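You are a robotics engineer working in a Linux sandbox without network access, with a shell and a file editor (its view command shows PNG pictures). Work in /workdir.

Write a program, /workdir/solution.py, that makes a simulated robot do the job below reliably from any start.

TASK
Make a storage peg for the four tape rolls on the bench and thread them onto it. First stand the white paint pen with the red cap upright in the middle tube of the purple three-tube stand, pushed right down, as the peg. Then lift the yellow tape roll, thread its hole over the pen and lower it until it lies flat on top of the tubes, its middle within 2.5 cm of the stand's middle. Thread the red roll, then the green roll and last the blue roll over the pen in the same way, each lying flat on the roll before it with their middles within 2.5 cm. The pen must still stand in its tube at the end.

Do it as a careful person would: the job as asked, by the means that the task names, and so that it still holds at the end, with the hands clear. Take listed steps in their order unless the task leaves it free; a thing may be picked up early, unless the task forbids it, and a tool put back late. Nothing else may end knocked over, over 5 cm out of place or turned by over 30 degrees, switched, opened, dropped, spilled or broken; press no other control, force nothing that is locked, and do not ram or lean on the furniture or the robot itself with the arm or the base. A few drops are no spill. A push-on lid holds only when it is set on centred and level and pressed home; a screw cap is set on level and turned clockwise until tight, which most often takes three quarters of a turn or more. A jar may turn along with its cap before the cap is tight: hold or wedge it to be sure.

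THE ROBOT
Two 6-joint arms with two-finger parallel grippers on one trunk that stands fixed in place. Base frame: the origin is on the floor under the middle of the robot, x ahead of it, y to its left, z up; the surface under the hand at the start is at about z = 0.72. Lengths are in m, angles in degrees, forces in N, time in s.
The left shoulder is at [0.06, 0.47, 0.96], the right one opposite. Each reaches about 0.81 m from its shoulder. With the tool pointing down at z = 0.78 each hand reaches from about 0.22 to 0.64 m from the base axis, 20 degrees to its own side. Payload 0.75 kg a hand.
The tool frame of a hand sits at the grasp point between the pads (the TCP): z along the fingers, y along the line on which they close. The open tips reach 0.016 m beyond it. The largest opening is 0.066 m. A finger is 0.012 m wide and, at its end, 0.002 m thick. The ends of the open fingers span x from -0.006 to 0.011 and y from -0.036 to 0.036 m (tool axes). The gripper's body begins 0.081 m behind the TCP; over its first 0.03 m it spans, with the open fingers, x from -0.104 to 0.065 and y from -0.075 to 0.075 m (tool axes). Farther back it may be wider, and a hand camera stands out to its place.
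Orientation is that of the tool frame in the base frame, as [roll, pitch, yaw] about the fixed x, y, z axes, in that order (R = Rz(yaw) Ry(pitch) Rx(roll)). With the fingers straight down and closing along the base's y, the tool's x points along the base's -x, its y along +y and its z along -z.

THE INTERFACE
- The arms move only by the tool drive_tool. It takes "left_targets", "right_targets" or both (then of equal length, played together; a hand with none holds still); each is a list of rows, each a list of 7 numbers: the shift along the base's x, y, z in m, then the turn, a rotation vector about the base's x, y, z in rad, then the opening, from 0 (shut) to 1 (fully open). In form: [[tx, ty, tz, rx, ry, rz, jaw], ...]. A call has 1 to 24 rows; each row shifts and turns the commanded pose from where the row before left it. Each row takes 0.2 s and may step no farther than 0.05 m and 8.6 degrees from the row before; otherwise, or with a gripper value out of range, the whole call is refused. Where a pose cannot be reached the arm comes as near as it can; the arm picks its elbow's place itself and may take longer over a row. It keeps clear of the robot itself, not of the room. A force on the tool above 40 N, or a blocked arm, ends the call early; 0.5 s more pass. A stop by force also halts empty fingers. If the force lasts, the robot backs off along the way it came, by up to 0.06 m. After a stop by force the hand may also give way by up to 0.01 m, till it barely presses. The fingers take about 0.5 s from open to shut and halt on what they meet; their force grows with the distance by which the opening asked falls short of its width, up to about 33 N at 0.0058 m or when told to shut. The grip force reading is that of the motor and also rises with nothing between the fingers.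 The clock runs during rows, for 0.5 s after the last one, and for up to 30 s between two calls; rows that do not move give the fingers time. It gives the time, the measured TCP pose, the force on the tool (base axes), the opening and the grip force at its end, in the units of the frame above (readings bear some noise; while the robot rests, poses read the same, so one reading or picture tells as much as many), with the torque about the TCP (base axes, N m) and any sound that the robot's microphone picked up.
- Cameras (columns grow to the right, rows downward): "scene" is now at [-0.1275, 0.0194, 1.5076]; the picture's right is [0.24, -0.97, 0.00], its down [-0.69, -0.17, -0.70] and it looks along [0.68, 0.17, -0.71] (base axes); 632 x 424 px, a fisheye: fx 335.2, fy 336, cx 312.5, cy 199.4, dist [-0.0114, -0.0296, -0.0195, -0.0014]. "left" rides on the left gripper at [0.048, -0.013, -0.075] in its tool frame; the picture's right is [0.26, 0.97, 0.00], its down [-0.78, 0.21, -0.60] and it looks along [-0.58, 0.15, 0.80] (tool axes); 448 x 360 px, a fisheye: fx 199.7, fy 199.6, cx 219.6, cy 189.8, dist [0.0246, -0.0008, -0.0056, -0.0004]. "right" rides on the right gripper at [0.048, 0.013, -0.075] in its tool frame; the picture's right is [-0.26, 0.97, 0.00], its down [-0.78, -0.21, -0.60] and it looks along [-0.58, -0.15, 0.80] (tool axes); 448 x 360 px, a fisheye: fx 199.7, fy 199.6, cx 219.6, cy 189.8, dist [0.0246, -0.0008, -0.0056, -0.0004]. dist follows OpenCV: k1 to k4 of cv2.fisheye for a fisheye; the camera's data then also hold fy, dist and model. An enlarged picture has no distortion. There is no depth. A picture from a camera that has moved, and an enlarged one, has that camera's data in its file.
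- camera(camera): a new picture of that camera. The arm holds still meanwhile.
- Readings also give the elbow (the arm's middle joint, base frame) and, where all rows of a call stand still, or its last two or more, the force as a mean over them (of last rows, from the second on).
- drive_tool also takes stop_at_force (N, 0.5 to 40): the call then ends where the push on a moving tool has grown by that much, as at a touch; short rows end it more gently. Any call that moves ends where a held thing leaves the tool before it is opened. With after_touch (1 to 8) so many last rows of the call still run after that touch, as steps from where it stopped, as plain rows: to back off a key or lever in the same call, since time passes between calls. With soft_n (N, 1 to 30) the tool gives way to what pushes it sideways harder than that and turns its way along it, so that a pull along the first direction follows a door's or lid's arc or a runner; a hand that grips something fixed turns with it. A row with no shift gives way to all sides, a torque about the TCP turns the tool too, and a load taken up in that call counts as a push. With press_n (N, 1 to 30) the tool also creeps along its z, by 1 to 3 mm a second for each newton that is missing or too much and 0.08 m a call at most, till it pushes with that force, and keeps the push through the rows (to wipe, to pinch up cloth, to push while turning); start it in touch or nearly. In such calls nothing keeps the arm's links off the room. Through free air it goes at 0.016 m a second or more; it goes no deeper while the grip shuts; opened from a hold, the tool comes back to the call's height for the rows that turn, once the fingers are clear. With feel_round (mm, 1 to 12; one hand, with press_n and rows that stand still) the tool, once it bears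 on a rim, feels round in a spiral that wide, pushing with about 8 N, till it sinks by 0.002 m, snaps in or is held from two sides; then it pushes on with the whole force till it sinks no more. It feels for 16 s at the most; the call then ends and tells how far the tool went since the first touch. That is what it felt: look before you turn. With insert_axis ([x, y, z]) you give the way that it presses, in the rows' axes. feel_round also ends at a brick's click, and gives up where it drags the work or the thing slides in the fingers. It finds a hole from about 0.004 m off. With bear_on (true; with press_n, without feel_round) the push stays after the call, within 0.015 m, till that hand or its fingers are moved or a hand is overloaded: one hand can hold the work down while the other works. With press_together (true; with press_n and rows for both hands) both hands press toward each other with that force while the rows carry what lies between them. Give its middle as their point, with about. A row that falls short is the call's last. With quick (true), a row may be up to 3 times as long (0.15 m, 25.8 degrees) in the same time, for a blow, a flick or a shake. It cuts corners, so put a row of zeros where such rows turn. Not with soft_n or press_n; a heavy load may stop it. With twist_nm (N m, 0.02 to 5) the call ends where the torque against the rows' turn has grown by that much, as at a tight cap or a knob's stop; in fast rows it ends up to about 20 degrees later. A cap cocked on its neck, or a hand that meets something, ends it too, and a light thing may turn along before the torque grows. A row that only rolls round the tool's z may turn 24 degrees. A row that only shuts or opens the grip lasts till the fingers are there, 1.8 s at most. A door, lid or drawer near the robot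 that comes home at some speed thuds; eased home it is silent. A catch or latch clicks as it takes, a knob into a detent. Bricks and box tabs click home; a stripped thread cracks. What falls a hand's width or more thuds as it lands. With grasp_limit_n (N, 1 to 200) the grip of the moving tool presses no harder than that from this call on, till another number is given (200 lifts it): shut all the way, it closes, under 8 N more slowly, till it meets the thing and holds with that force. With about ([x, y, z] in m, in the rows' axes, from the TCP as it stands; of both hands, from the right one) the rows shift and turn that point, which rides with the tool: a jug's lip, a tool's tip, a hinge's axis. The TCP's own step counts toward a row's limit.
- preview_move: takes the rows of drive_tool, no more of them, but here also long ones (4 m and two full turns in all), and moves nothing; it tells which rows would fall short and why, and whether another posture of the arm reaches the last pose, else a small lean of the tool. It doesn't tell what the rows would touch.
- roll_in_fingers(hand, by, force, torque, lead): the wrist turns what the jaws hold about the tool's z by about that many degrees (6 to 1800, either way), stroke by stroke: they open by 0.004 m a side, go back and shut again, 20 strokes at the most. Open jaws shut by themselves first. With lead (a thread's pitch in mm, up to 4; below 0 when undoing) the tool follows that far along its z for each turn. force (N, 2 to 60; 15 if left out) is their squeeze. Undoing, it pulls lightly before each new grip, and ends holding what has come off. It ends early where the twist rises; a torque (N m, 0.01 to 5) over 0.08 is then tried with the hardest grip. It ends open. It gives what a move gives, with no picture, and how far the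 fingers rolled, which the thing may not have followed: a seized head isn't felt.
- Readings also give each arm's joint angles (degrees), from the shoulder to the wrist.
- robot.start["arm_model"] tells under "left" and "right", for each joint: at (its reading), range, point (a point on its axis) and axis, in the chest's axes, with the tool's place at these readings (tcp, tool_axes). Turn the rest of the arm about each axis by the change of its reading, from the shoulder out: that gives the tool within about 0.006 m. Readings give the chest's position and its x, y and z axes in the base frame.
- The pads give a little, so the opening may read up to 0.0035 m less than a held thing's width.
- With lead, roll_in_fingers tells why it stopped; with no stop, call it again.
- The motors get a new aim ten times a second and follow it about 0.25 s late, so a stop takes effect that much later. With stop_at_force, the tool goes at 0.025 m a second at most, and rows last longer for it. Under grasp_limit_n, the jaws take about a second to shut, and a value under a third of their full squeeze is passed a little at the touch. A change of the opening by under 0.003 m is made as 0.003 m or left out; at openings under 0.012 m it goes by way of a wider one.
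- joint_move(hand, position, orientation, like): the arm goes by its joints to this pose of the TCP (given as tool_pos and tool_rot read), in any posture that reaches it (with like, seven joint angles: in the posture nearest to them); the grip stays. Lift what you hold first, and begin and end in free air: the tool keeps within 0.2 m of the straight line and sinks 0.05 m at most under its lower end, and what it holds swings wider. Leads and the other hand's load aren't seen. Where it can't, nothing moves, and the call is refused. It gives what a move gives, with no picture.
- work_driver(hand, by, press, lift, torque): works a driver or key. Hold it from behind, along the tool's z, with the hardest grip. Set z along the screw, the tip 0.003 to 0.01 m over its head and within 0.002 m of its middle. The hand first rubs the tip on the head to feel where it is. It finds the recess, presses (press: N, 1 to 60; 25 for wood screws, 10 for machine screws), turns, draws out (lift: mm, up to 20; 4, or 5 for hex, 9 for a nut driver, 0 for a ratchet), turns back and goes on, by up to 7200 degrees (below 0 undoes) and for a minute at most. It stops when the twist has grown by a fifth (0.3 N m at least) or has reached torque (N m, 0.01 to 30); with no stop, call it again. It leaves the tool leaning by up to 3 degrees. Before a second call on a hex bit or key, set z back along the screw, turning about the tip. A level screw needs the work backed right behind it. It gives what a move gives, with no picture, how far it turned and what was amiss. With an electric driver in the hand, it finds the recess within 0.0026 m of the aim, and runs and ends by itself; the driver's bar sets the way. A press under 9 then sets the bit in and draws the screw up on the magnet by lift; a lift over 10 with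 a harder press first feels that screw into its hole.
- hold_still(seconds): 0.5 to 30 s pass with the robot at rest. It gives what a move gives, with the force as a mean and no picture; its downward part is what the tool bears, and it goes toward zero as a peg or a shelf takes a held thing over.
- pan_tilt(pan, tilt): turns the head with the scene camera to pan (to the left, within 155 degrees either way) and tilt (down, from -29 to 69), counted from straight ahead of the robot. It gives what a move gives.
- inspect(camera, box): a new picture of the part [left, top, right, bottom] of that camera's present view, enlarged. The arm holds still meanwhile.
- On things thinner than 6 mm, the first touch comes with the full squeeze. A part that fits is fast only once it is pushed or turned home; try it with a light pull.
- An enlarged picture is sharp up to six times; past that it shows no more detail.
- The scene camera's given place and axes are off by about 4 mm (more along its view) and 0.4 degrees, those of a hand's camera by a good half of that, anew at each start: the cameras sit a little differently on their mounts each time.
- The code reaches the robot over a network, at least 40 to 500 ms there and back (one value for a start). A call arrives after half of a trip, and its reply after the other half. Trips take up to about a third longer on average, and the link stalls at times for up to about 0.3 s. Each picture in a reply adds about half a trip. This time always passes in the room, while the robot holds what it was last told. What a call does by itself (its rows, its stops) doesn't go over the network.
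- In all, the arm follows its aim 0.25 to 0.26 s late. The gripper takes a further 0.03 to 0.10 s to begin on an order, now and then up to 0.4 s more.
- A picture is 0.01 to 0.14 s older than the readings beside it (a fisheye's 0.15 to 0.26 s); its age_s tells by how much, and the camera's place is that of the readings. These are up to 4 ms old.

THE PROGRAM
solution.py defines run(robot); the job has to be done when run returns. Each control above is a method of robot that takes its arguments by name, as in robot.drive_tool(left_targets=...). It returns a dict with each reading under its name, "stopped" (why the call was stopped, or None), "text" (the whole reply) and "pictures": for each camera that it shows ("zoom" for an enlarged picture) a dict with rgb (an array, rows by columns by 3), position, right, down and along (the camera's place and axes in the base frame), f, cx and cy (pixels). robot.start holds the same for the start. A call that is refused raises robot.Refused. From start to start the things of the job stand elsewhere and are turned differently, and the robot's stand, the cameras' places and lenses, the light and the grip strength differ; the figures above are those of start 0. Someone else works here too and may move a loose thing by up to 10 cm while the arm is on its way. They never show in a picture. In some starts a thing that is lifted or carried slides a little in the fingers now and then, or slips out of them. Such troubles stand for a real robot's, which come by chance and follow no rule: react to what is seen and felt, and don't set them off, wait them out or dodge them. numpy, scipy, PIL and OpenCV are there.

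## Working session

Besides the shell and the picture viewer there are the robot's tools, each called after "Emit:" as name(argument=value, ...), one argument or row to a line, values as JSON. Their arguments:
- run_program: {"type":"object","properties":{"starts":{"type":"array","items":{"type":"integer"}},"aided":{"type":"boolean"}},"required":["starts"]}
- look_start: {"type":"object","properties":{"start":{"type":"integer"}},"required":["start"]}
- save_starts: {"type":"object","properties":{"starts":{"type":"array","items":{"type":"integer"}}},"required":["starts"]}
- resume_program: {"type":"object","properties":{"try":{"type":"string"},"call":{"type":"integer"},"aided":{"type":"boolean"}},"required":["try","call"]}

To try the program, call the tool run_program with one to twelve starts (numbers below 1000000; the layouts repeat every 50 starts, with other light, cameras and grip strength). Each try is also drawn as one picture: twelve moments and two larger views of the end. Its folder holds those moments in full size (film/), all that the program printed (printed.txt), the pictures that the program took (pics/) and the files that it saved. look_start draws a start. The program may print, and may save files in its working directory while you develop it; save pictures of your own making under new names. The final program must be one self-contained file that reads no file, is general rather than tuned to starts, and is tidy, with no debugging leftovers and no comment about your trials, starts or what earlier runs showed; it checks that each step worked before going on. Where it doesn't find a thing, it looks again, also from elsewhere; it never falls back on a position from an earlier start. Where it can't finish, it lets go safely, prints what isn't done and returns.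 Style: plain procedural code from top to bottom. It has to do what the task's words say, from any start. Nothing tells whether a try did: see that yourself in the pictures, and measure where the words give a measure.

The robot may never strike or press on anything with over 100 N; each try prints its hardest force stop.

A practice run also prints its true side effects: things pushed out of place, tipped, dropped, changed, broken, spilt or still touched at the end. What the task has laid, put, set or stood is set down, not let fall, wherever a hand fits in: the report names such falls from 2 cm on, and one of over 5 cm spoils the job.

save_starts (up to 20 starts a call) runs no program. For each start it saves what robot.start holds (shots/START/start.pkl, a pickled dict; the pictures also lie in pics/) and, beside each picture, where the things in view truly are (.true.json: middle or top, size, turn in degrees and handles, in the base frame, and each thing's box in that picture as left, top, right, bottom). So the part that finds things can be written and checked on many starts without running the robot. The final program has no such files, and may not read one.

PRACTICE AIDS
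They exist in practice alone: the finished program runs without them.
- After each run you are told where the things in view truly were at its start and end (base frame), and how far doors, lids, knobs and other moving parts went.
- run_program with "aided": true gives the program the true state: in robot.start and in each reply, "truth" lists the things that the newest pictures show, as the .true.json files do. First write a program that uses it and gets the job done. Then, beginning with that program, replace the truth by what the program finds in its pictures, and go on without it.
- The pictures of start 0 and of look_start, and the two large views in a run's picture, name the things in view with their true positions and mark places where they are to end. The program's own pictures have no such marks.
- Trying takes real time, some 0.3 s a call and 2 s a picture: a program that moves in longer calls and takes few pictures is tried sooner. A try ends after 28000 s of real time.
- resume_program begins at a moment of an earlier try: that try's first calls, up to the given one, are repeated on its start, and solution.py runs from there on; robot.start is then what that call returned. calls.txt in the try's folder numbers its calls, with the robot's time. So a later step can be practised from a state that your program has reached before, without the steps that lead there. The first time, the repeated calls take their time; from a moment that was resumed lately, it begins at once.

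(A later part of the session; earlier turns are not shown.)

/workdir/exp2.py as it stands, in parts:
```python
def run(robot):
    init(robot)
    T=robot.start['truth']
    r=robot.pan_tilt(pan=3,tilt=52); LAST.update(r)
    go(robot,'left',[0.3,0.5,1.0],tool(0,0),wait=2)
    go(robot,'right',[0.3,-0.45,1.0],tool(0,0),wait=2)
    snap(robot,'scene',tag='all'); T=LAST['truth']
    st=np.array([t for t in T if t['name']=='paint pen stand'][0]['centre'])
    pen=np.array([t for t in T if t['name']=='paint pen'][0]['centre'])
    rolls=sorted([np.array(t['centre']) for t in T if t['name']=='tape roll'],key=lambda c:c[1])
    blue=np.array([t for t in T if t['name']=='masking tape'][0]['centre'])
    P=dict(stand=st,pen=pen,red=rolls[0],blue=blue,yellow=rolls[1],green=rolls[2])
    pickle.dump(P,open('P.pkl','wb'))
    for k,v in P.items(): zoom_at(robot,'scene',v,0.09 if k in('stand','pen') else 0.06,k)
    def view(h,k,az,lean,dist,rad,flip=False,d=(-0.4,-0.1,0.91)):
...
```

Emit:
run_program(
  starts=[1,2,3,4],
  aided=true,
)

```text
start 1: the program crashed; ended at 9 s after 4 calls; force stops 0; side effects: none; picture: runs/005_start1/film.png
truly, at the start (base frame, m): paint pen middle [0.309, 0.08, 0.728], turned -90.0 degrees; paint pen stand middle well top [0.439, 0.066, 0.728], turned 90.0 degrees; tape roll middle [0.332, 0.235, 0.73], turned 163.0 degrees; assembly bench top [0.66, 0.05, 0.72], turned 0.0 degrees; tape roll middle [0.317, -0.01, 0.73], turned -81.0 degrees; tape roll middle [0.427, 0.459, 0.73], turned -174.0 degrees; masking tape middle [0.45, -0.15, 0.726], turned 0.0 degrees; paint pot cap middle [0.625, 0.325, 0.772], turned -92.0 degrees; printed vase middle [0.601, 0.471, 0.765], turned 20.0 degrees; paint pen cap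 middle [0.255, 0.08, 0.728], turned -90.0 degrees; paint pot middle [0.625, 0.325, 0.747], turned -92.0 degrees; paint pot cap middle [0.68, 0.35, 0.772], turned -95.0 degrees; paint pen stand middle [0.439, 0.066, 0.744], turned 90.0 degrees; paint pot cap middle [0.675, 0.295, 0.772], turned -88.0 degrees; printed vase middle [0.602, 0.58, 0.765], turned 0.0 degrees; printed mount middle [0.56, 0.215, 0.729], turned -88.0 degrees
truly, at the end (base frame, m): paint pen middle [0.309, 0.08, 0.728], turned -90.0 degrees; paint pen stand middle well top [0.439, 0.066, 0.728], turned 90.0 degrees; tape roll middle [0.332, 0.235, 0.73], turned 163.0 degrees; assembly bench top [0.66, 0.05, 0.72], turned 0.0 degrees; tape roll middle [0.317, -0.01, 0.73], turned -81.0 degrees; tape roll middle [0.427, 0.459, 0.73], turned -174.0 degrees; masking tape middle [0.45, -0.15, 0.726], turned 0.0 degrees; sponge middle [0.39, -0.68, 0.736]; game turret middle [0.49, 0.7, 0.748], turned -95.0 degrees; game turret middle [0.43, 0.76, 0.748], turned -88.0 degrees; printed vase middle [0.601, 0.471, 0.765], turned 20.0 degrees; paint pen middle [0.49, -0.661, 0.728], turned 0.0 degrees; printed vase middle [0.602, 0.58, 0.765], turned 0.0 degrees; leather key tag middle [0.58, -0.38, 0.722], turned -88.0 degrees; test cube middle [0.58, -0.57, 0.73], turned -88.0 degrees; badge front middle [0.562, -0.285, 0.723], turned -88.0 degrees
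 t=3.8 left cmd [0.3 0.5 1. ] err mm [0.7 0.5 2.4] deg [-0.2  0.6  0. ] F [12.7, 0.6, 3.4] w 0.0659 gf 0.2 q [-7.4, -20.5, 0.0, 122.0, 0.2, 79.1, -7.4]
 t=8.1 right cmd [ 0.3  -0.45  1.  ] err mm [0.4 0.3 7. ] deg [ 0.9  0.9 -0.1] F [11.0, 2.5, 3.7] w 0.0659 gf 0.1 q [4.1, -20.8, 0.0, 121.4, 1.0, 80.3, 3.9]
Traceback (most recent call last):
  File "solution.py", line 59, in run
    st=np.array([t for t in T if t['name']=='paint pen stand'][0]['centre'])
                ~~~~~~~~~~~~~~~~~~~~~~~~~~~~~~~~~~~~~~~~~~~~~~^^^
IndexError: list index out of range

start 2: the program crashed; ended at 7 s after 4 calls; force stops 0; side effects: none; picture: runs/005_start2/film.png
truly, at the start (base frame, m): paint pen middle [0.359, 0.08, 0.728], turned -90.0 degrees; paint pen stand middle well top [0.477, 0.103, 0.728], turned 90.0 degrees; tape roll middle [0.365, 0.288, 0.73], turned -146.0 degrees; assembly bench top [0.71, 0.05, 0.72], turned 0.0 degrees; tape roll middle [0.4, -0.1, 0.73], turned 0.0 degrees; tape roll middle [0.513, 0.364, 0.73], turned 87.0 degrees; masking tape middle [0.5, -0.219, 0.726], turned 98.0 degrees; ball bearing middle [0.605, -0.085, 0.723], turned -92.0 degrees; paint pen cap middle [0.305, 0.08, 0.728], turned -90.0 degrees; paint pen stand middle [0.477, 0.103, 0.744], turned 90.0 degrees; badge back middle [0.612, -0.2, 0.723], turned -88.0 degrees; idler wheel middle [0.612, 0.0, 0.729], turned -88.0 degrees; printed mount middle [0.61, 0.215, 0.729], turned -88.0 degrees; ball bearing middle [0.645, -0.1, 0.723], turned -88.0 degrees; paint pot cap middle [0.675, 0.325, 0.772], turned -92.0 degrees; badge front middle [0.612, -0.285, 0.723], turned -88.0 degrees
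truly, at the end (base frame, m): paint pen middle [0.359, 0.08, 0.728], turned -90.0 degrees; paint pen stand middle well top [0.477, 0.103, 0.728], turned 90.0 degrees; tape roll middle [0.365, 0.288, 0.73], turned -146.0 degrees; assembly bench top [0.71, 0.05, 0.72], turned 0.0 degrees; tape roll middle [0.4, -0.1, 0.73], turned 0.0 degrees; tape roll middle [0.513, 0.364, 0.73], turned 87.0 degrees; masking tape middle [0.5, -0.219, 0.726], turned 98.0 degrees; sponge middle [0.44, -0.68, 0.736]; game turret middle [0.54, 0.7, 0.748], turned -95.0 degrees; game turret middle [0.48, 0.76, 0.748], turned -88.0 degrees; paint pen middle [0.54, -0.661, 0.728], turned 0.0 degrees; printed vase middle [0.651, 0.471, 0.765], turned 20.0 degrees; printed vase middle [0.652, 0.58, 0.765], turned 0.0 degrees; leather key tag middle [0.63, -0.38, 0.722], turned -88.0 degrees; test cube middle [0.63, -0.57, 0.73], turned -88.0 degrees; badge front middle [0.612, -0.285, 0.723], turned -88.0 degrees
 t=3.8 left cmd [0.3 0.5 1. ] err mm [ 3.2 -0.9  0.7] deg [-0.6  0.2  0. ] F [12.2, 0.5, 2.4] w 0.066 gf 0.0 q [-7.3, -20.2, 0.0, 122.1, 0.6, 78.5, -7.5]
 t=7.1 right cmd [ 0.3  -0.45  1.  ] err mm [3.6 1.4 7.1] deg [ 0.7 -0.1 -0.1] F [12.0, 1.1, 2.1] w 0.066 gf 0.0 q [4.5, -20.8, 0.0, 121.3, 0.7, 79.4, 4.4]
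Traceback (most recent call last):
  File "solution.py", line 59, in run
    st=np.array([t for t in T if t['name']=='paint pen stand'][0]['centre'])
                ~~~~~~~~~~~~~~~~~~~~~~~~~~~~~~~~~~~~~~~~~~~~~~^^^
IndexError: list index out of range

start 3: the program crashed; ended at 8 s after 4 calls; force stops 0; side effects: none; picture: runs/005_start3/film.png
truly, at the start (base frame, m): paint pen middle [0.309, 0.03, 0.728], turned -90.0 degrees; paint pen stand middle well top [0.478, 0.106, 0.728], turned 90.0 degrees; tape roll middle [0.308, 0.263, 0.73], turned -177.0 degrees; assembly bench top [0.66, 0.0, 0.72], turned 0.0 degrees; tape roll middle [0.338, -0.111, 0.73], turned 87.0 degrees; tape roll middle [0.541, 0.285, 0.73], turned -92.0 degrees; masking tape middle [0.45, -0.2, 0.726], turned 0.0 degrees; paint pen stand middle [0.478, 0.106, 0.744], turned 90.0 degrees; paint pot cap middle [0.625, 0.275, 0.772], turned -92.0 degrees; paint pen cap middle [0.255, 0.03, 0.728], turned -90.0 degrees; printed mount middle [0.56, 0.165, 0.729], turned -88.0 degrees; paint pot middle [0.625, 0.275, 0.747], turned -92.0 degrees; printed vase middle [0.601, 0.421, 0.765], turned 20.0 degrees; paint pot cap middle [0.675, 0.245, 0.772], turned -88.0 degrees; idler wheel middle [0.562, -0.05, 0.729], turned -88.0 degrees; ball bearing middle [0.555, -0.135, 0.723], turned -92.0 degrees
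truly, at the end (base frame, m): paint pen middle [0.309, 0.03, 0.728], turned -90.0 degrees; paint pen stand middle well top [0.478, 0.106, 0.728], turned 90.0 degrees; tape roll middle [0.308, 0.263, 0.73], turned -177.0 degrees; assembly bench top [0.66, 0.0, 0.72], turned 0.0 degrees; tape roll middle [0.338, -0.111, 0.73], turned 87.0 degrees; tape roll middle [0.541, 0.285, 0.73], turned -92.0 degrees; masking tape middle [0.45, -0.2, 0.726], turned 0.0 degrees; game turret middle [0.49, 0.65, 0.748], turned -95.0 degrees; game turret middle [0.43, 0.71, 0.748], turned -88.0 degrees; printed vase middle [0.602, 0.53, 0.765], turned 0.0 degrees; printed vase middle [0.601, 0.421, 0.765], turned 20.0 degrees; sponge middle [0.39, -0.73, 0.736]; leather key tag middle [0.58, -0.43, 0.722], turned -88.0 degrees; badge front middle [0.562, -0.335, 0.723], turned -88.0 degrees; paint pen middle [0.49, -0.711, 0.728], turned 0.0 degrees; toy rocket middle [0.58, 0.67, 0.757], turned -95.0 degrees
 t=4.3 left cmd [0.3 0.5 1. ] err mm [ 1.8 -0.6  1.8] deg [-0.4  0.3  0.1] F [12.5, 0.5, 1.4] w 0.0661 gf 0.1 q [-7.2, -20.4, 0.0, 122.0, 0.4, 78.8, -7.3]
 t=7.9 right cmd [ 0.3  -0.45  1.  ] err mm [ 0.7 -0.1  4.7] deg [0.7 0.4 0.2] F [9.7, 1.0, 1.7] w 0.0661 gf 0.0 q [4.1, -21.0, 0.0, 121.9, 0.8, 79.5, 3.8]
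Traceback (most recent call last):
  File "solution.py", line 59, in run
    st=np.array([t for t in T if t['name']=='paint pen stand'][0]['centre'])
                ~~~~~~~~~~~~~~~~~~~~~~~~~~~~~~~~~~~~~~~~~~~~~~^^^
IndexError: list index out of range

start 4: the program crashed; ended at 8 s after 4 calls; force stops 0; side effects: none; picture: runs/005_start4/film.png
truly, at the start (base frame, m): paint pen middle [0.309, 0.03, 0.728], turned -90.0 degrees; paint pen stand middle well top [0.436, -0.009, 0.728], turned 90.0 degrees; tape roll middle [0.348, 0.226, 0.73], turned -74.0 degrees; assembly bench top [0.66, 0.0, 0.72], turned 0.0 degrees; tape roll middle [0.35, -0.15, 0.73], turned 0.0 degrees; tape roll middle [0.449, 0.387, 0.73], turned -178.0 degrees; masking tape middle [0.45, -0.2, 0.726], turned 0.0 degrees; paint pen stand middle [0.436, -0.009, 0.744], turned 90.0 degrees; paint pen cap middle [0.255, 0.03, 0.728], turned -90.0 degrees; printed mount middle [0.56, 0.165, 0.729], turned -88.0 degrees; paint pot cap middle [0.625, 0.275, 0.772], turned -92.0 degrees; idler wheel middle [0.562, -0.05, 0.729], turned -88.0 degrees; printed mount middle [0.62, 0.17, 0.729], turned -95.0 degrees; ball bearing middle [0.555, -0.135, 0.723], turned -92.0 degrees; paint pot middle [0.625, 0.275, 0.747], turned -92.0 degrees; brass insert middle [0.625, 0.09, 0.726], turned -95.0 degrees
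truly, at the end (base frame, m): paint pen middle [0.309, 0.03, 0.728], turned -90.0 degrees; paint pen stand middle well top [0.436, -0.009, 0.728], turned 90.0 degrees; tape roll middle [0.348, 0.226, 0.73], turned -74.0 degrees; assembly bench top [0.66, 0.0, 0.72], turned 0.0 degrees; tape roll middle [0.35, -0.15, 0.73], turned 0.0 degrees; tape roll middle [0.449, 0.387, 0.73], turned -178.0 degrees; masking tape middle [0.45, -0.2, 0.726], turned 0.0 degrees; game turret middle [0.49, 0.65, 0.748], turned -95.0 degrees; game turret middle [0.43, 0.71, 0.748], turned -88.0 degrees; printed vase middle [0.602, 0.53, 0.765], turned 0.0 degrees; printed vase middle [0.601, 0.421, 0.765], turned 20.0 degrees; sponge middle [0.39, -0.73, 0.736]; leather key tag middle [0.58, -0.43, 0.722], turned -88.0 degrees; badge front middle [0.562, -0.335, 0.723], turned -88.0 degrees; paint pen middle [0.49, -0.711, 0.728], turned 0.0 degrees; toy rocket middle [0.58, 0.67, 0.757], turned -95.0 degrees
 t=4.3 left cmd [0.3 0.5 1. ] err mm [ 3.3 -1.4  2.3] deg [-0.7 -0.2  0.1] F [13.0, -0.1, 3.1] w 0.0659 gf 0.0 q [-7.3, -20.5, 0.0, 122.0, 0.8, 78.5, -7.3]
 t=7.8 right cmd [ 0.3  -0.45  1.  ] err mm [ 2.9 -1.   5.5] deg [ 0.8  0.3 -0.2] F [11.6, 1.3, 1.8] w 0.0659 gf 0.1 q [3.8, -20.7, 0.0, 121.6, 0.8, 79.4, 3.8]
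Traceback (most recent call last):
  File "solution.py", line 59, in run
    st=np.array([t for t in T if t['name']=='paint pen stand'][0]['centre'])
                ~~~~~~~~~~~~~~~~~~~~~~~~~~~~~~~~~~~~~~~~~~~~~~^^^
IndexError: list index out of range
```

```bash
cd /workdir; sed -i "s/; T=LAST\['truth'\]//; s/st=np.array(\[t for t in T if t\['name'\]=='paint pen stand'\]\[0\]\['centre'\])/st=np.array([t for t in T if 'well' in t['name']][0]['top'])+[0,0,0.016]/" exp2.py; cat lib0.py exp2.py > solution.py; grep -n "st=" exp2.py
```

```text
8:    st=np.array([t for t in T if 'well' in t['name']][0]['top'])+[0,0,0.016]
```

Emit:
run_program(
  starts=[1,2,3,4],
  aided=true,
)

```text
start 1: the program ran to its end; ended at 52 s after 47 calls; force stops 0; side effects: none; picture: runs/006_start1/film.png
truly, at the start (base frame, m): paint pen middle [0.309, 0.08, 0.728], turned -90.0 degrees; paint pen stand middle well top [0.439, 0.066, 0.728], turned 90.0 degrees; tape roll middle [0.332, 0.235, 0.73], turned 163.0 degrees; assembly bench top [0.66, 0.05, 0.72], turned 0.0 degrees; tape roll middle [0.317, -0.01, 0.73], turned -81.0 degrees; tape roll middle [0.427, 0.459, 0.73], turned -174.0 degrees; masking tape middle [0.45, -0.15, 0.726], turned 0.0 degrees; paint pot cap middle [0.625, 0.325, 0.772], turned -92.0 degrees; printed vase middle [0.601, 0.471, 0.765], turned 20.0 degrees; paint pen cap middle [0.255, 0.08, 0.728], turned -90.0 degrees; paint pot middle [0.625, 0.325, 0.747], turned -92.0 degrees; paint pot cap middle [0.68, 0.35, 0.772], turned -95.0 degrees; paint pen stand middle [0.439, 0.066, 0.744], turned 90.0 degrees; paint pot cap middle [0.675, 0.295, 0.772], turned -88.0 degrees; printed vase middle [0.602, 0.58, 0.765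], turned 0.0 degrees; printed mount middle [0.56, 0.215, 0.729], turned -88.0 degrees
truly, at the end (base frame, m): paint pen middle [0.309, 0.08, 0.728], turned -90.0 degrees; paint pen stand middle well top [0.439, 0.066, 0.728], turned 90.0 degrees; tape roll middle [0.332, 0.235, 0.73], turned 163.0 degrees; assembly bench top [0.66, 0.05, 0.72], turned 0.0 degrees; tape roll middle [0.317, -0.01, 0.73], turned -81.0 degrees; tape roll middle [0.427, 0.459, 0.73], turned -174.0 degrees; masking tape middle [0.45, -0.15, 0.726], turned 0.0 degrees; paint pen cap middle [0.255, 0.08, 0.728], turned -90.0 degrees; paint pen stand middle [0.439, 0.066, 0.744], turned 90.0 degrees; brass insert middle [0.555, 0.145, 0.726], turned -92.0 degrees; idler wheel middle [0.562, 0.0, 0.729], turned -88.0 degrees; brass insert middle [0.59, 0.125, 0.726], turned -88.0 degrees; ball bearing middle [0.555, -0.085, 0.723], turned -92.0 degrees; brass insert middle [0.625, 0.14, 0.726], turned -95.0 degrees; sponge middle [0.39, -0.68, 0.736]; idler wheel middle [0.63, 0.02, 0.729], turned -95.0 degrees
 t=3.8 left cmd [0.3 0.5 1. ] err mm [0.1 0.5 2.5] deg [-0.2  0.4 -0.1] F [12.6, 0.6, 3.8] w 0.0659 gf 0.2 q [-7.3, -20.7, 0.0, 122.2, 0.1, 79.0, -7.5]
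 t=7.9 right cmd [ 0.3  -0.45  1.  ] err mm [0.4 0.7 6.9] deg [1.  0.9 0.1] F [13.0, 2.7, 4.6] w 0.0659 gf 0.1 q [4.1, -20.8, 0.0, 121.4, 1.1, 80.3, 3.8]
blue t=17.1 right cmd [ 0.405  -0.173   0.8258] err mm [-4.4 -4.7  5.5] deg [ 0.7  0.9 -0.3] F [-11.1, -10.6, 3.0] w 0.0659 gf 0.2 q [40.6, 24.0, 0.0, 103.3, 0.2, 43.1, 5.8]
red t=20.6 right cmd [ 0.2794 -0.0439  0.8298] err mm [-2.  -4.2  5.6] deg [0.5 0.9 0.1] F [-6.5, -15.1, 1.5] w 0.0659 gf 0.2 q [63.3, 27.4, 0.0, 96.3, -1.7, 46.5, 14.3]
stand t=23.8 right cmd [0.3864 0.0174 0.8546] err mm [-3.2 -2.9  2.7] deg [0.2 1.2 0.3] F [-13.0, -19.5, -0.6] w 0.0659 gf 0.1 q [56.4, 42.6, 0.0, 64.9, -0.5, 58.2, 6.4]
stand t=26.4 right cmd [0.4167 0.0348 0.8663] err mm [ -4.7  -3.9 -19.2] deg [-1.4  2.4  0.6] F [12.2, 16.9, -4.6] w 0.0659 gf 0.0 q [55.3, 42.0, 0.0, 71.3, -2.0, 39.4, 6.2]
pen t=29.8 right cmd [0.2847 0.0765 0.8168] err mm [-0.4 -3.7  4.1] deg [ 0.4 -0.1 -0.1] F [-13.0, -30.6, -0.1] w 0.0659 gf 0.0 q [67.5, 59.6, 0.0, 38.1, 0.1, 81.9, 47.5]
 t=35.5 right cmd [ 0.3  -0.45  1.  ] err mm [-2.   0.7  1.7] deg [ 1.   1.1 -0. ] F [3.4, 1.7, -7.9] w 0.0659 gf 0.0 q [4.1, -20.9, 0.0, 122.5, 1.1, 79.5, 3.8]
green t=38.3 left cmd [0.3765 0.4608 0.8298] err mm [ 2.1 -1.   7.9] deg [-0.4 -0.7  0. ] F [1.1, 1.0, 7.1] w 0.0659 gf 0.0 q [0.6, 3.8, 0.0, 133.7, 3.8, 31.9, -12.4]
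yellow t=42.1 left cmd [0.287  0.258  0.8298] err mm [-1.2  1.   3.6] deg [-0.3 -0.3  0.4] F [-3.7, 5.8, 5.0] w 0.0659 gf 0.0 q [44.1, 3.2, 0.0, 135.7, -3.1, 30.8, 11.9]
stand t=45.5 left cmd [0.3864 0.1146 0.8546] err mm [-2.   2.9  2.4] deg [-0.4 -0.   0.3] F [-9.9, 11.9, 0.5] w 0.0659 gf 0.0 q [47.0, 23.4, 0.0, 99.2, 1.3, 42.2, -3.5]
stand t=48.1 left cmd [0.4167 0.0972 0.8663] err mm [-3.1  1.4 -6.1] deg [ 0.4  0.9 -0.2] F [7.0, -8.1, -0.1] w 0.0659 gf 0.1 q [45.3, 23.4, 0.0, 102.7, 6.6, 25.1, -10.2]
pen t=51.5 left cmd [0.2847 0.0835 0.8168] err mm [1.6 4.3 3.9] deg [ 0.  -0.8  0. ] F [-6.2, 13.2, 0.9] w 0.0659 gf 0.0 q [59.7, 29.1, 0.0, 96.2, -0.8, 54.4, 40.1]

start 2: the program ran to its end; ended at 38 s after 47 calls; force stops 0; side effects: none; picture: runs/006_start2/film.png
truly, at the start (base frame, m): paint pen middle [0.359, 0.08, 0.728], turned -90.0 degrees; paint pen stand middle well top [0.477, 0.103, 0.728], turned 90.0 degrees; tape roll middle [0.365, 0.288, 0.73], turned -146.0 degrees; assembly bench top [0.71, 0.05, 0.72], turned 0.0 degrees; tape roll middle [0.4, -0.1, 0.73], turned 0.0 degrees; tape roll middle [0.513, 0.364, 0.73], turned 87.0 degrees; masking tape middle [0.5, -0.219, 0.726], turned 98.0 degrees; ball bearing middle [0.605, -0.085, 0.723], turned -92.0 degrees; paint pen cap middle [0.305, 0.08, 0.728], turned -90.0 degrees; paint pen stand middle [0.477, 0.103, 0.744], turned 90.0 degrees; badge back middle [0.612, -0.2, 0.723], turned -88.0 degrees; idler wheel middle [0.612, 0.0, 0.729], turned -88.0 degrees; printed mount middle [0.61, 0.215, 0.729], turned -88.0 degrees; ball bearing middle [0.645, -0.1, 0.723], turned -88.0 degrees; paint pot cap middle [0.675, 0.325, 0.772], turned -92.0 degrees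; badge front middle [0.612, -0.285, 0.723], turned -88.0 degrees
truly, at the end (base frame, m): paint pen middle [0.359, 0.08, 0.728], turned -90.0 degrees; paint pen stand middle well top [0.477, 0.103, 0.728], turned 90.0 degrees; tape roll middle [0.365, 0.288, 0.73], turned -146.0 degrees; assembly bench top [0.71, 0.05, 0.72], turned 0.0 degrees; tape roll middle [0.4, -0.1, 0.73], turned 0.0 degrees; tape roll middle [0.513, 0.364, 0.73], turned 87.0 degrees; masking tape middle [0.5, -0.219, 0.726], turned 98.0 degrees; paint pen cap middle [0.305, 0.08, 0.728], turned -90.0 degrees; paint pen stand middle [0.477, 0.103, 0.744], turned 90.0 degrees; brass insert middle [0.605, 0.145, 0.726], turned -92.0 degrees; idler wheel middle [0.612, 0.0, 0.729], turned -88.0 degrees; brass insert middle [0.64, 0.125, 0.726], turned -88.0 degrees; ball bearing middle [0.605, -0.085, 0.723], turned -92.0 degrees; brass insert middle [0.675, 0.14, 0.726], turned -95.0 degrees; idler wheel middle [0.68, 0.02, 0.729], turned -95.0 degrees; ball bearing middle [0.645, -0.1, 0.723], turned -88.0 degrees
truly, parts that move: insert press power switch turns from 0 (shut) to 24 (open) degrees: -0 at the start, -0 to -0 on the way, -0 at the end
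 t=3.7 left cmd [0.3 0.5 1. ] err mm [ 3.1 -0.9  0.9] deg [-0.6  0.3 -0.2] F [12.1, 1.0, 2.5] w 0.066 gf 0.0 q [-7.3, -20.2, 0.0, 122.0, 0.6, 78.6, -7.6]
 t=7.1 right cmd [ 0.3  -0.45  1.  ] err mm [3.5 1.4 7. ] deg [ 0.7 -0.4 -0.2] F [10.1, 2.0, 2.1] w 0.066 gf 0.0 q [4.5, -21.0, 0.0, 121.5, 0.7, 79.1, 4.5]
blue t=11.5 right cmd [ 0.455  -0.242   0.8258] err mm [-3.5 -3.4  5.2] deg [ 0.6  0.8 -0.1] F [-11.3, -7.1, 2.9] w 0.066 gf 0.0 q [29.0, 24.5, 0.0, 102.5, 2.9, 43.6, -7.7]
red t=13.8 right cmd [ 0.3624 -0.1339  0.8298] err mm [-2.1 -5.5 -0.6] deg [0.2 1.4 0.1] F [-6.4, -8.2, -2.5] w 0.066 gf 0.1 q [47.0, 24.1, 0.0, 103.5, 2.5, 43.2, -4.7]
stand t=16.5 right cmd [0.4244 0.0544 0.8546] err mm [ 0.8 -3.1  0.2] deg [0.3 0.8 0.5] F [-19.2, -29.7, -1.2] w 0.066 gf 0.1 q [55.1, 58.1, 0.0, 35.6, -0.5, 71.6, 4.8]
stand t=18.2 right cmd [0.4547 0.0718 0.8663] err mm [ -2.1  -3.7 -25.1] deg [-1.3  1.9  0.6] F [18.8, 26.6, -3.8] w 0.066 gf 0.0 q [54.2, 55.1, 0.0, 47.4, -1.4, 49.8, 4.4]
pen t=20.1 right cmd [0.3347 0.0765 0.8168] err mm [16.8 -3.3  7.9] deg [ 2.9 -3.5  4. ] F [1.8, 3.7, 2.9] w 0.066 gf 0.1 q [62.3, 70.5, 0.0, 15.8, -1.5, 89.6, 38.2]
 t=25.1 right cmd [ 0.3  -0.45  1.  ] err mm [15.  -0.4  7.7] deg [ 2.2 -3.1  3.8] F [2.4, 1.2, -6.3] w 0.066 gf 0.1 q [2.8, -20.7, 0.0, 121.2, 2.2, 76.4, -1.5]
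green t=28.4 left cmd [0.4625 0.3658 0.8298] err mm [-4.7  1.4  2. ] deg [-0.3  0.2 -0.1] F [-11.3, 3.6, 2.9] w 0.066 gf 0.1 q [14.7, 18.4, 0.0, 112.7, -0.8, 39.2, 5.2]
yellow t=31.0 left cmd [0.32   0.311  0.8298] err mm [-2.5  1.7 -1.1] deg [-0.   0.9  0. ] F [11.9, -6.1, -3.9] w 0.066 gf 0.0 q [30.6, 3.4, 0.0, 136.7, 2.3, 30.8, -6.3]
stand t=33.6 left cmd [0.4244 0.1516 0.8546] err mm [-2.9  3.7 -0.7] deg [-0.5  0.5  0.1] F [-12.4, 11.0, -0.3] w 0.066 gf 0.1 q [39.7, 24.0, 0.0, 98.9, 4.8, 42.5, -13.3]
stand t=35.4 left cmd [0.4547 0.1342 0.8663] err mm [-2.5 -0.5 -4.3] deg [ 0.1  1.  -0.5] F [7.1, -6.8, 1.4] w 0.066 gf 0.0 q [38.0, 24.1, 0.0, 101.3, 14.9, 26.9, -24.0]
pen t=37.9 left cmd [0.3347 0.0835 0.8168] err mm [-1.2  3.2  0.4] deg [-0.1 -0.5 -0.1] F [-10.2, 14.4, 1.6] w 0.066 gf 0.2 q [54.7, 33.7, 0.0, 88.5, -0.4, 57.6, 34.7]

start 3: the program ran to its end; ended at 46 s after 47 calls; force stops 0; side effects: none; picture: runs/006_start3/film.png
truly, at the start (base frame, m): paint pen middle [0.309, 0.03, 0.728], turned -90.0 degrees; paint pen stand middle well top [0.478, 0.106, 0.728], turned 90.0 degrees; tape roll middle [0.308, 0.263, 0.73], turned -177.0 degrees; assembly bench top [0.66, 0.0, 0.72], turned 0.0 degrees; tape roll middle [0.338, -0.111, 0.73], turned 87.0 degrees; tape roll middle [0.541, 0.285, 0.73], turned -92.0 degrees; masking tape middle [0.45, -0.2, 0.726], turned 0.0 degrees; paint pen stand middle [0.478, 0.106, 0.744], turned 90.0 degrees; paint pot cap middle [0.625, 0.275, 0.772], turned -92.0 degrees; paint pen cap middle [0.255, 0.03, 0.728], turned -90.0 degrees; printed mount middle [0.56, 0.165, 0.729], turned -88.0 degrees; paint pot middle [0.625, 0.275, 0.747], turned -92.0 degrees; printed vase middle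 [0.601, 0.421, 0.765], turned 20.0 degrees; paint pot cap middle [0.675, 0.245, 0.772], turned -88.0 degrees; idler wheel middle [0.562, -0.05, 0.729], turned -88.0 degrees; ball bearing middle [0.555, -0.135, 0.723], turned -92.0 degrees
truly, at the end (base frame, m): paint pen middle [0.309, 0.03, 0.728], turned -90.0 degrees; paint pen stand middle well top [0.478, 0.106, 0.728], turned 90.0 degrees; tape roll middle [0.308, 0.263, 0.73], turned -177.0 degrees; assembly bench top [0.66, 0.0, 0.72], turned 0.0 degrees; tape roll middle [0.338, -0.111, 0.73], turned 87.0 degrees; tape roll middle [0.541, 0.285, 0.73], turned -92.0 degrees; masking tape middle [0.45, -0.2, 0.726], turned 0.0 degrees; paint pen cap middle [0.255, 0.03, 0.728], turned -90.0 degrees; paint pen stand middle [0.478, 0.106, 0.744], turned 90.0 degrees; brass insert middle [0.555, 0.095, 0.726], turned -92.0 degrees; idler wheel middle [0.562, -0.05, 0.729], turned -88.0 degrees; printed mount middle [0.56, 0.165, 0.729], turned -88.0 degrees; brass insert middle [0.59, 0.075, 0.726], turned -88.0 degrees; ball bearing middle [0.555, -0.135, 0.723], turned -92.0 degrees; brass insert middle [0.625, 0.09, 0.726], turned -95.0 degrees; idler wheel middle [0.63, -0.03, 0.729], turned -95.0 degrees
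truly, parts that move: insert press power switch turns from 0 (shut) to 24 (open) degrees: -0 at the start, -0 to -0 on the way, -0 at the end
 t=4.3 left cmd [0.3 0.5 1. ] err mm [ 1.8 -0.6  1.8] deg [-0.4  0.3  0.1] F [12.5, 0.5, 1.4] w 0.0661 gf 0.1 q [-7.2, -20.4, 0.0, 122.0, 0.4, 78.8, -7.3]
 t=7.9 right cmd [ 0.3  -0.45  1.  ] err mm [ 0.7 -0.1  4.7] deg [0.7 0.4 0.2] F [9.7, 1.0, 1.7] w 0.0661 gf 0.0 q [4.1, -21.0, 0.0, 121.9, 0.8, 79.5, 3.8]
blue t=14.2 right cmd [ 0.405  -0.223   0.8258] err mm [-4.  -4.3  5.1] deg [0.9 1.  0. ] F [-9.2, -6.7, 3.0] w 0.0661 gf 0.1 q [34.9, 19.6, 0.0, 110.8, 2.0, 39.9, -1.4]
red t=16.8 right cmd [ 0.3004 -0.1449  0.8298] err mm [-1.4 -4.6 -3.5] deg [-0.2  1.7  0.1] F [8.0, 9.9, -6.3] w 0.0661 gf 0.1 q [52.9, 17.9, 0.0, 114.8, 1.2, 38.6, 2.0]
stand t=20.1 right cmd [0.4254 0.0574 0.8546] err mm [-1.4 -3.8 -0.3] deg [0.4 1.1 0.2] F [-17.4, -26.0, -0.5] w 0.0661 gf 0.1 q [55.3, 58.9, 0.0, 34.2, -0.2, 72.3, 5.3]
stand t=22.1 right cmd [0.4557 0.0748 0.8663] err mm [ -6.6  -4.2 -25.7] deg [-1.4  2.3  0.5] F [16.1, 24.2, -2.8] w 0.0661 gf 0.1 q [54.6, 55.5, 0.0, 46.6, -1.4, 50.6, 4.9]
pen t=25.1 right cmd [0.2847 0.0265 0.8168] err mm [ -1.9  -7.1 -16.4] deg [-0.8  0.5  0. ] F [9.8, 19.9, -6.1] w 0.0661 gf 0.0 q [65.5, 48.4, 0.0, 64.0, 0.2, 68.6, 45.3]
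 t=30.2 right cmd [ 0.3  -0.45  1.  ] err mm [-3.1 -0.2  2.5] deg [ 1.1  1.  -0. ] F [2.0, 1.7, -8.4] w 0.0661 gf 0.1 q [3.8, -21.2, 0.0, 122.6, 1.2, 79.7, 3.5]
green t=33.9 left cmd [0.4905 0.2868 0.8298] err mm [-4.7  3.   1.7] deg [-0.4  0.3  0. ] F [-10.6, 6.6, 3.4] w 0.0661 gf 0.2 q [23.8, 26.1, 0.0, 99.6, -2.8, 44.8, 15.7]
yellow t=37.1 left cmd [0.263  0.286  0.8298] err mm [-0.7  1.6  1.6] deg [-0.   0.6 -0.1] F [7.4, -5.1, -7.4] w 0.0661 gf 0.0 q [42.7, -1.7, 0.0, 142.7, -1.7, 29.5, 9.0]
stand t=40.4 left cmd [0.4254 0.1546 0.8546] err mm [-2.7  2.3  2.2] deg [-0.4  0.2  0.1] F [-11.4, 8.5, 0.1] w 0.0661 gf 0.0 q [39.5, 23.7, 0.0, 98.8, 4.6, 42.8, -13.4]
stand t=42.4 left cmd [0.4557 0.1372 0.8663] err mm [-1.2  1.  -2.8] deg [-0.1  0.9 -0.2] F [6.8, -6.3, 1.6] w 0.0661 gf 0.0 q [37.4, 23.7, 0.0, 101.7, 15.6, 26.9, -24.9]
pen t=45.5 left cmd [0.2847 0.0335 0.8168] err mm [0.5 3.6 1.2] deg [-0.  -0.6 -0.1] F [-7.2, 16.1, 1.0] w 0.0661 gf 0.1 q [62.8, 36.4, 0.0, 83.2, -0.6, 60.0, 42.9]

start 4: the program ran to its end; ended at 39 s after 47 calls; force stops 0; side effects: none; picture: runs/006_start4/film.png
truly, at the start (base frame, m): paint pen middle [0.309, 0.03, 0.728], turned -90.0 degrees; paint pen stand middle well top [0.436, -0.009, 0.728], turned 90.0 degrees; tape roll middle [0.348, 0.226, 0.73], turned -74.0 degrees; assembly bench top [0.66, 0.0, 0.72], turned 0.0 degrees; tape roll middle [0.35, -0.15, 0.73], turned 0.0 degrees; tape roll middle [0.449, 0.387, 0.73], turned -178.0 degrees; masking tape middle [0.45, -0.2, 0.726], turned 0.0 degrees; paint pen stand middle [0.436, -0.009, 0.744], turned 90.0 degrees; paint pen cap middle [0.255, 0.03, 0.728], turned -90.0 degrees; printed mount middle [0.56, 0.165, 0.729], turned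 -88.0 degrees; paint pot cap middle [0.625, 0.275, 0.772], turned -92.0 degrees; idler wheel middle [0.562, -0.05, 0.729], turned -88.0 degrees; printed mount middle [0.62, 0.17, 0.729], turned -95.0 degrees; ball bearing middle [0.555, -0.135, 0.723], turned -92.0 degrees; paint pot middle [0.625, 0.275, 0.747], turned -92.0 degrees; brass insert middle [0.625, 0.09, 0.726], turned -95.0 degrees
truly, at the end (base frame, m): paint pen middle [0.309, 0.03, 0.728], turned -90.0 degrees; paint pen stand middle well top [0.436, -0.009, 0.728], turned 90.0 degrees; tape roll middle [0.348, 0.226, 0.73], turned -74.0 degrees; assembly bench top [0.66, 0.0, 0.72], turned 0.0 degrees; tape roll middle [0.35, -0.15, 0.73], turned 0.0 degrees; tape roll middle [0.449, 0.387, 0.73], turned -178.0 degrees; masking tape middle [0.45, -0.2, 0.726], turned 0.0 degrees; paint pen cap middle [0.255, 0.03, 0.728], turned -90.0 degrees; paint pen stand middle [0.436, -0.009, 0.744], turned 90.0 degrees; brass insert middle [0.555, 0.095, 0.726], turned -92.0 degrees; idler wheel middle [0.562, -0.05, 0.729], turned -88.0 degrees; printed mount middle [0.56, 0.165, 0.729], turned -88.0 degrees; brass insert middle [0.59, 0.075, 0.726], turned -88.0 degrees; ball bearing middle [0.555, -0.135, 0.723], turned -92.0 degrees; brass insert middle [0.625, 0.09, 0.726], turned -95.0 degrees; idler wheel middle [0.63, -0.03, 0.729], turned -95.0 degrees
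truly, parts that move: bench scale tare button slides from 0 (shut) to 3 (open) mm: -0 at the start, -0 to -0 on the way, -0 at the end
 t=4.3 left cmd [0.3 0.5 1. ] err mm [ 3.1 -1.5  2.2] deg [-0.7 -0.1  0.2] F [12.0, -0.2, 2.1] w 0.0659 gf 0.0 q [-7.2, -20.5, 0.0, 122.0, 0.8, 78.5, -7.3]
 t=7.9 right cmd [ 0.3  -0.45  1.  ] err mm [ 3.1 -1.   5.3] deg [ 0.9  0.2 -0.1] F [11.3, 1.3, 1.7] w 0.0659 gf 0.1 q [3.7, -20.7, 0.0, 121.6, 0.9, 79.3, 3.7]
blue t=12.4 right cmd [ 0.405  -0.223   0.8258] err mm [-6.6 -4.2  4.6] deg [ 1.   0.8 -0.2] F [-9.2, -7.7, 2.2] w 0.0659 gf 0.1 q [35.1, 19.3, 0.0, 111.6, 1.9, 39.3, -1.0]
red t=14.6 right cmd [ 0.3124 -0.1839  0.8298] err mm [-3.7 -4.9 -1.9] deg [-0.4  1.9 -0.2] F [10.3, 10.9, -4.6] w 0.0659 gf 0.1 q [47.7, 14.4, 0.0, 120.1, 2.5, 37.1, -4.0]
stand t=16.9 right cmd [ 0.3834 -0.0576  0.8546] err mm [-2.1 -4.9  4.6] deg [0.7 1.  0. ] F [-10.7, -13.4, 0.0] w 0.0659 gf 0.0 q [51.4, 29.9, 0.0, 87.5, 1.2, 47.7, 0.8]
stand t=18.6 right cmd [ 0.4137 -0.0402  0.8663] err mm [-3.3 -1.8 -7.4] deg [-0.4  1.7  0.5] F [9.3, 12.5, -0.7] w 0.0659 gf 0.1 q [50.3, 29.9, 0.0, 91.4, 2.0, 30.1, -1.5]
pen t=21.2 right cmd [0.2847 0.0265 0.8168] err mm [-0.  -5.7  4.1] deg [ 0.5 -0.   0. ] F [-9.0, -20.1, 0.9] w 0.0659 gf 0.1 q [65.3, 46.0, 0.0, 64.4, 0.2, 69.1, 45.2]
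 t=25.9 right cmd [ 0.3  -0.45  1.  ] err mm [-1.4  0.   3.6] deg [ 1.1  0.8 -0.2] F [0.7, 0.7, -8.5] w 0.0659 gf 0.0 q [3.8, -21.1, 0.0, 122.2, 1.1, 79.6, 3.7]
green t=28.7 left cmd [0.3985 0.3888 0.8298] err mm [-4.4 -1.   4.6] deg [-0.7  0.2 -0. ] F [-12.1, 3.5, 3.8] w 0.0659 gf 0.1 q [13.8, 8.4, 0.0, 127.9, 0.0, 33.8, 3.7]
yellow t=31.2 left cmd [0.303  0.249  0.8298] err mm [-1.7  4.3  0.6] deg [-0.4  0.9 -0. ] F [1.7, -1.0, -7.3] w 0.0659 gf 0.1 q [42.1, 6.3, 0.0, 132.1, -0.7, 32.1, 7.6]
stand t=34.1 left cmd [0.3834 0.0396 0.8546] err mm [-1.5  1.2 -0.6] deg [-0.3  0.6  0.1] F [-10.8, 15.7, 0.4] w 0.0659 gf 0.0 q [53.2, 33.5, 0.0, 82.3, -0.2, 49.4, 3.4]
stand t=35.8 left cmd [0.4137 0.0222 0.8663] err mm [ -3.9   0.1 -17. ] deg [ 1.   1.4 -0.5] F [12.4, -15.0, -3.3] w 0.0659 gf 0.0 q [52.1, 33.4, 0.0, 87.0, -0.7, 31.3, 2.2]
pen t=38.4 left cmd [0.2847 0.0335 0.8168] err mm [0.8 2.6 3.6] deg [-0.3 -0.3 -0.1] F [-8.2, 16.8, 0.5] w 0.0659 gf 0.2 q [62.6, 36.3, 0.0, 82.8, -0.1, 60.5, 42.5]
```

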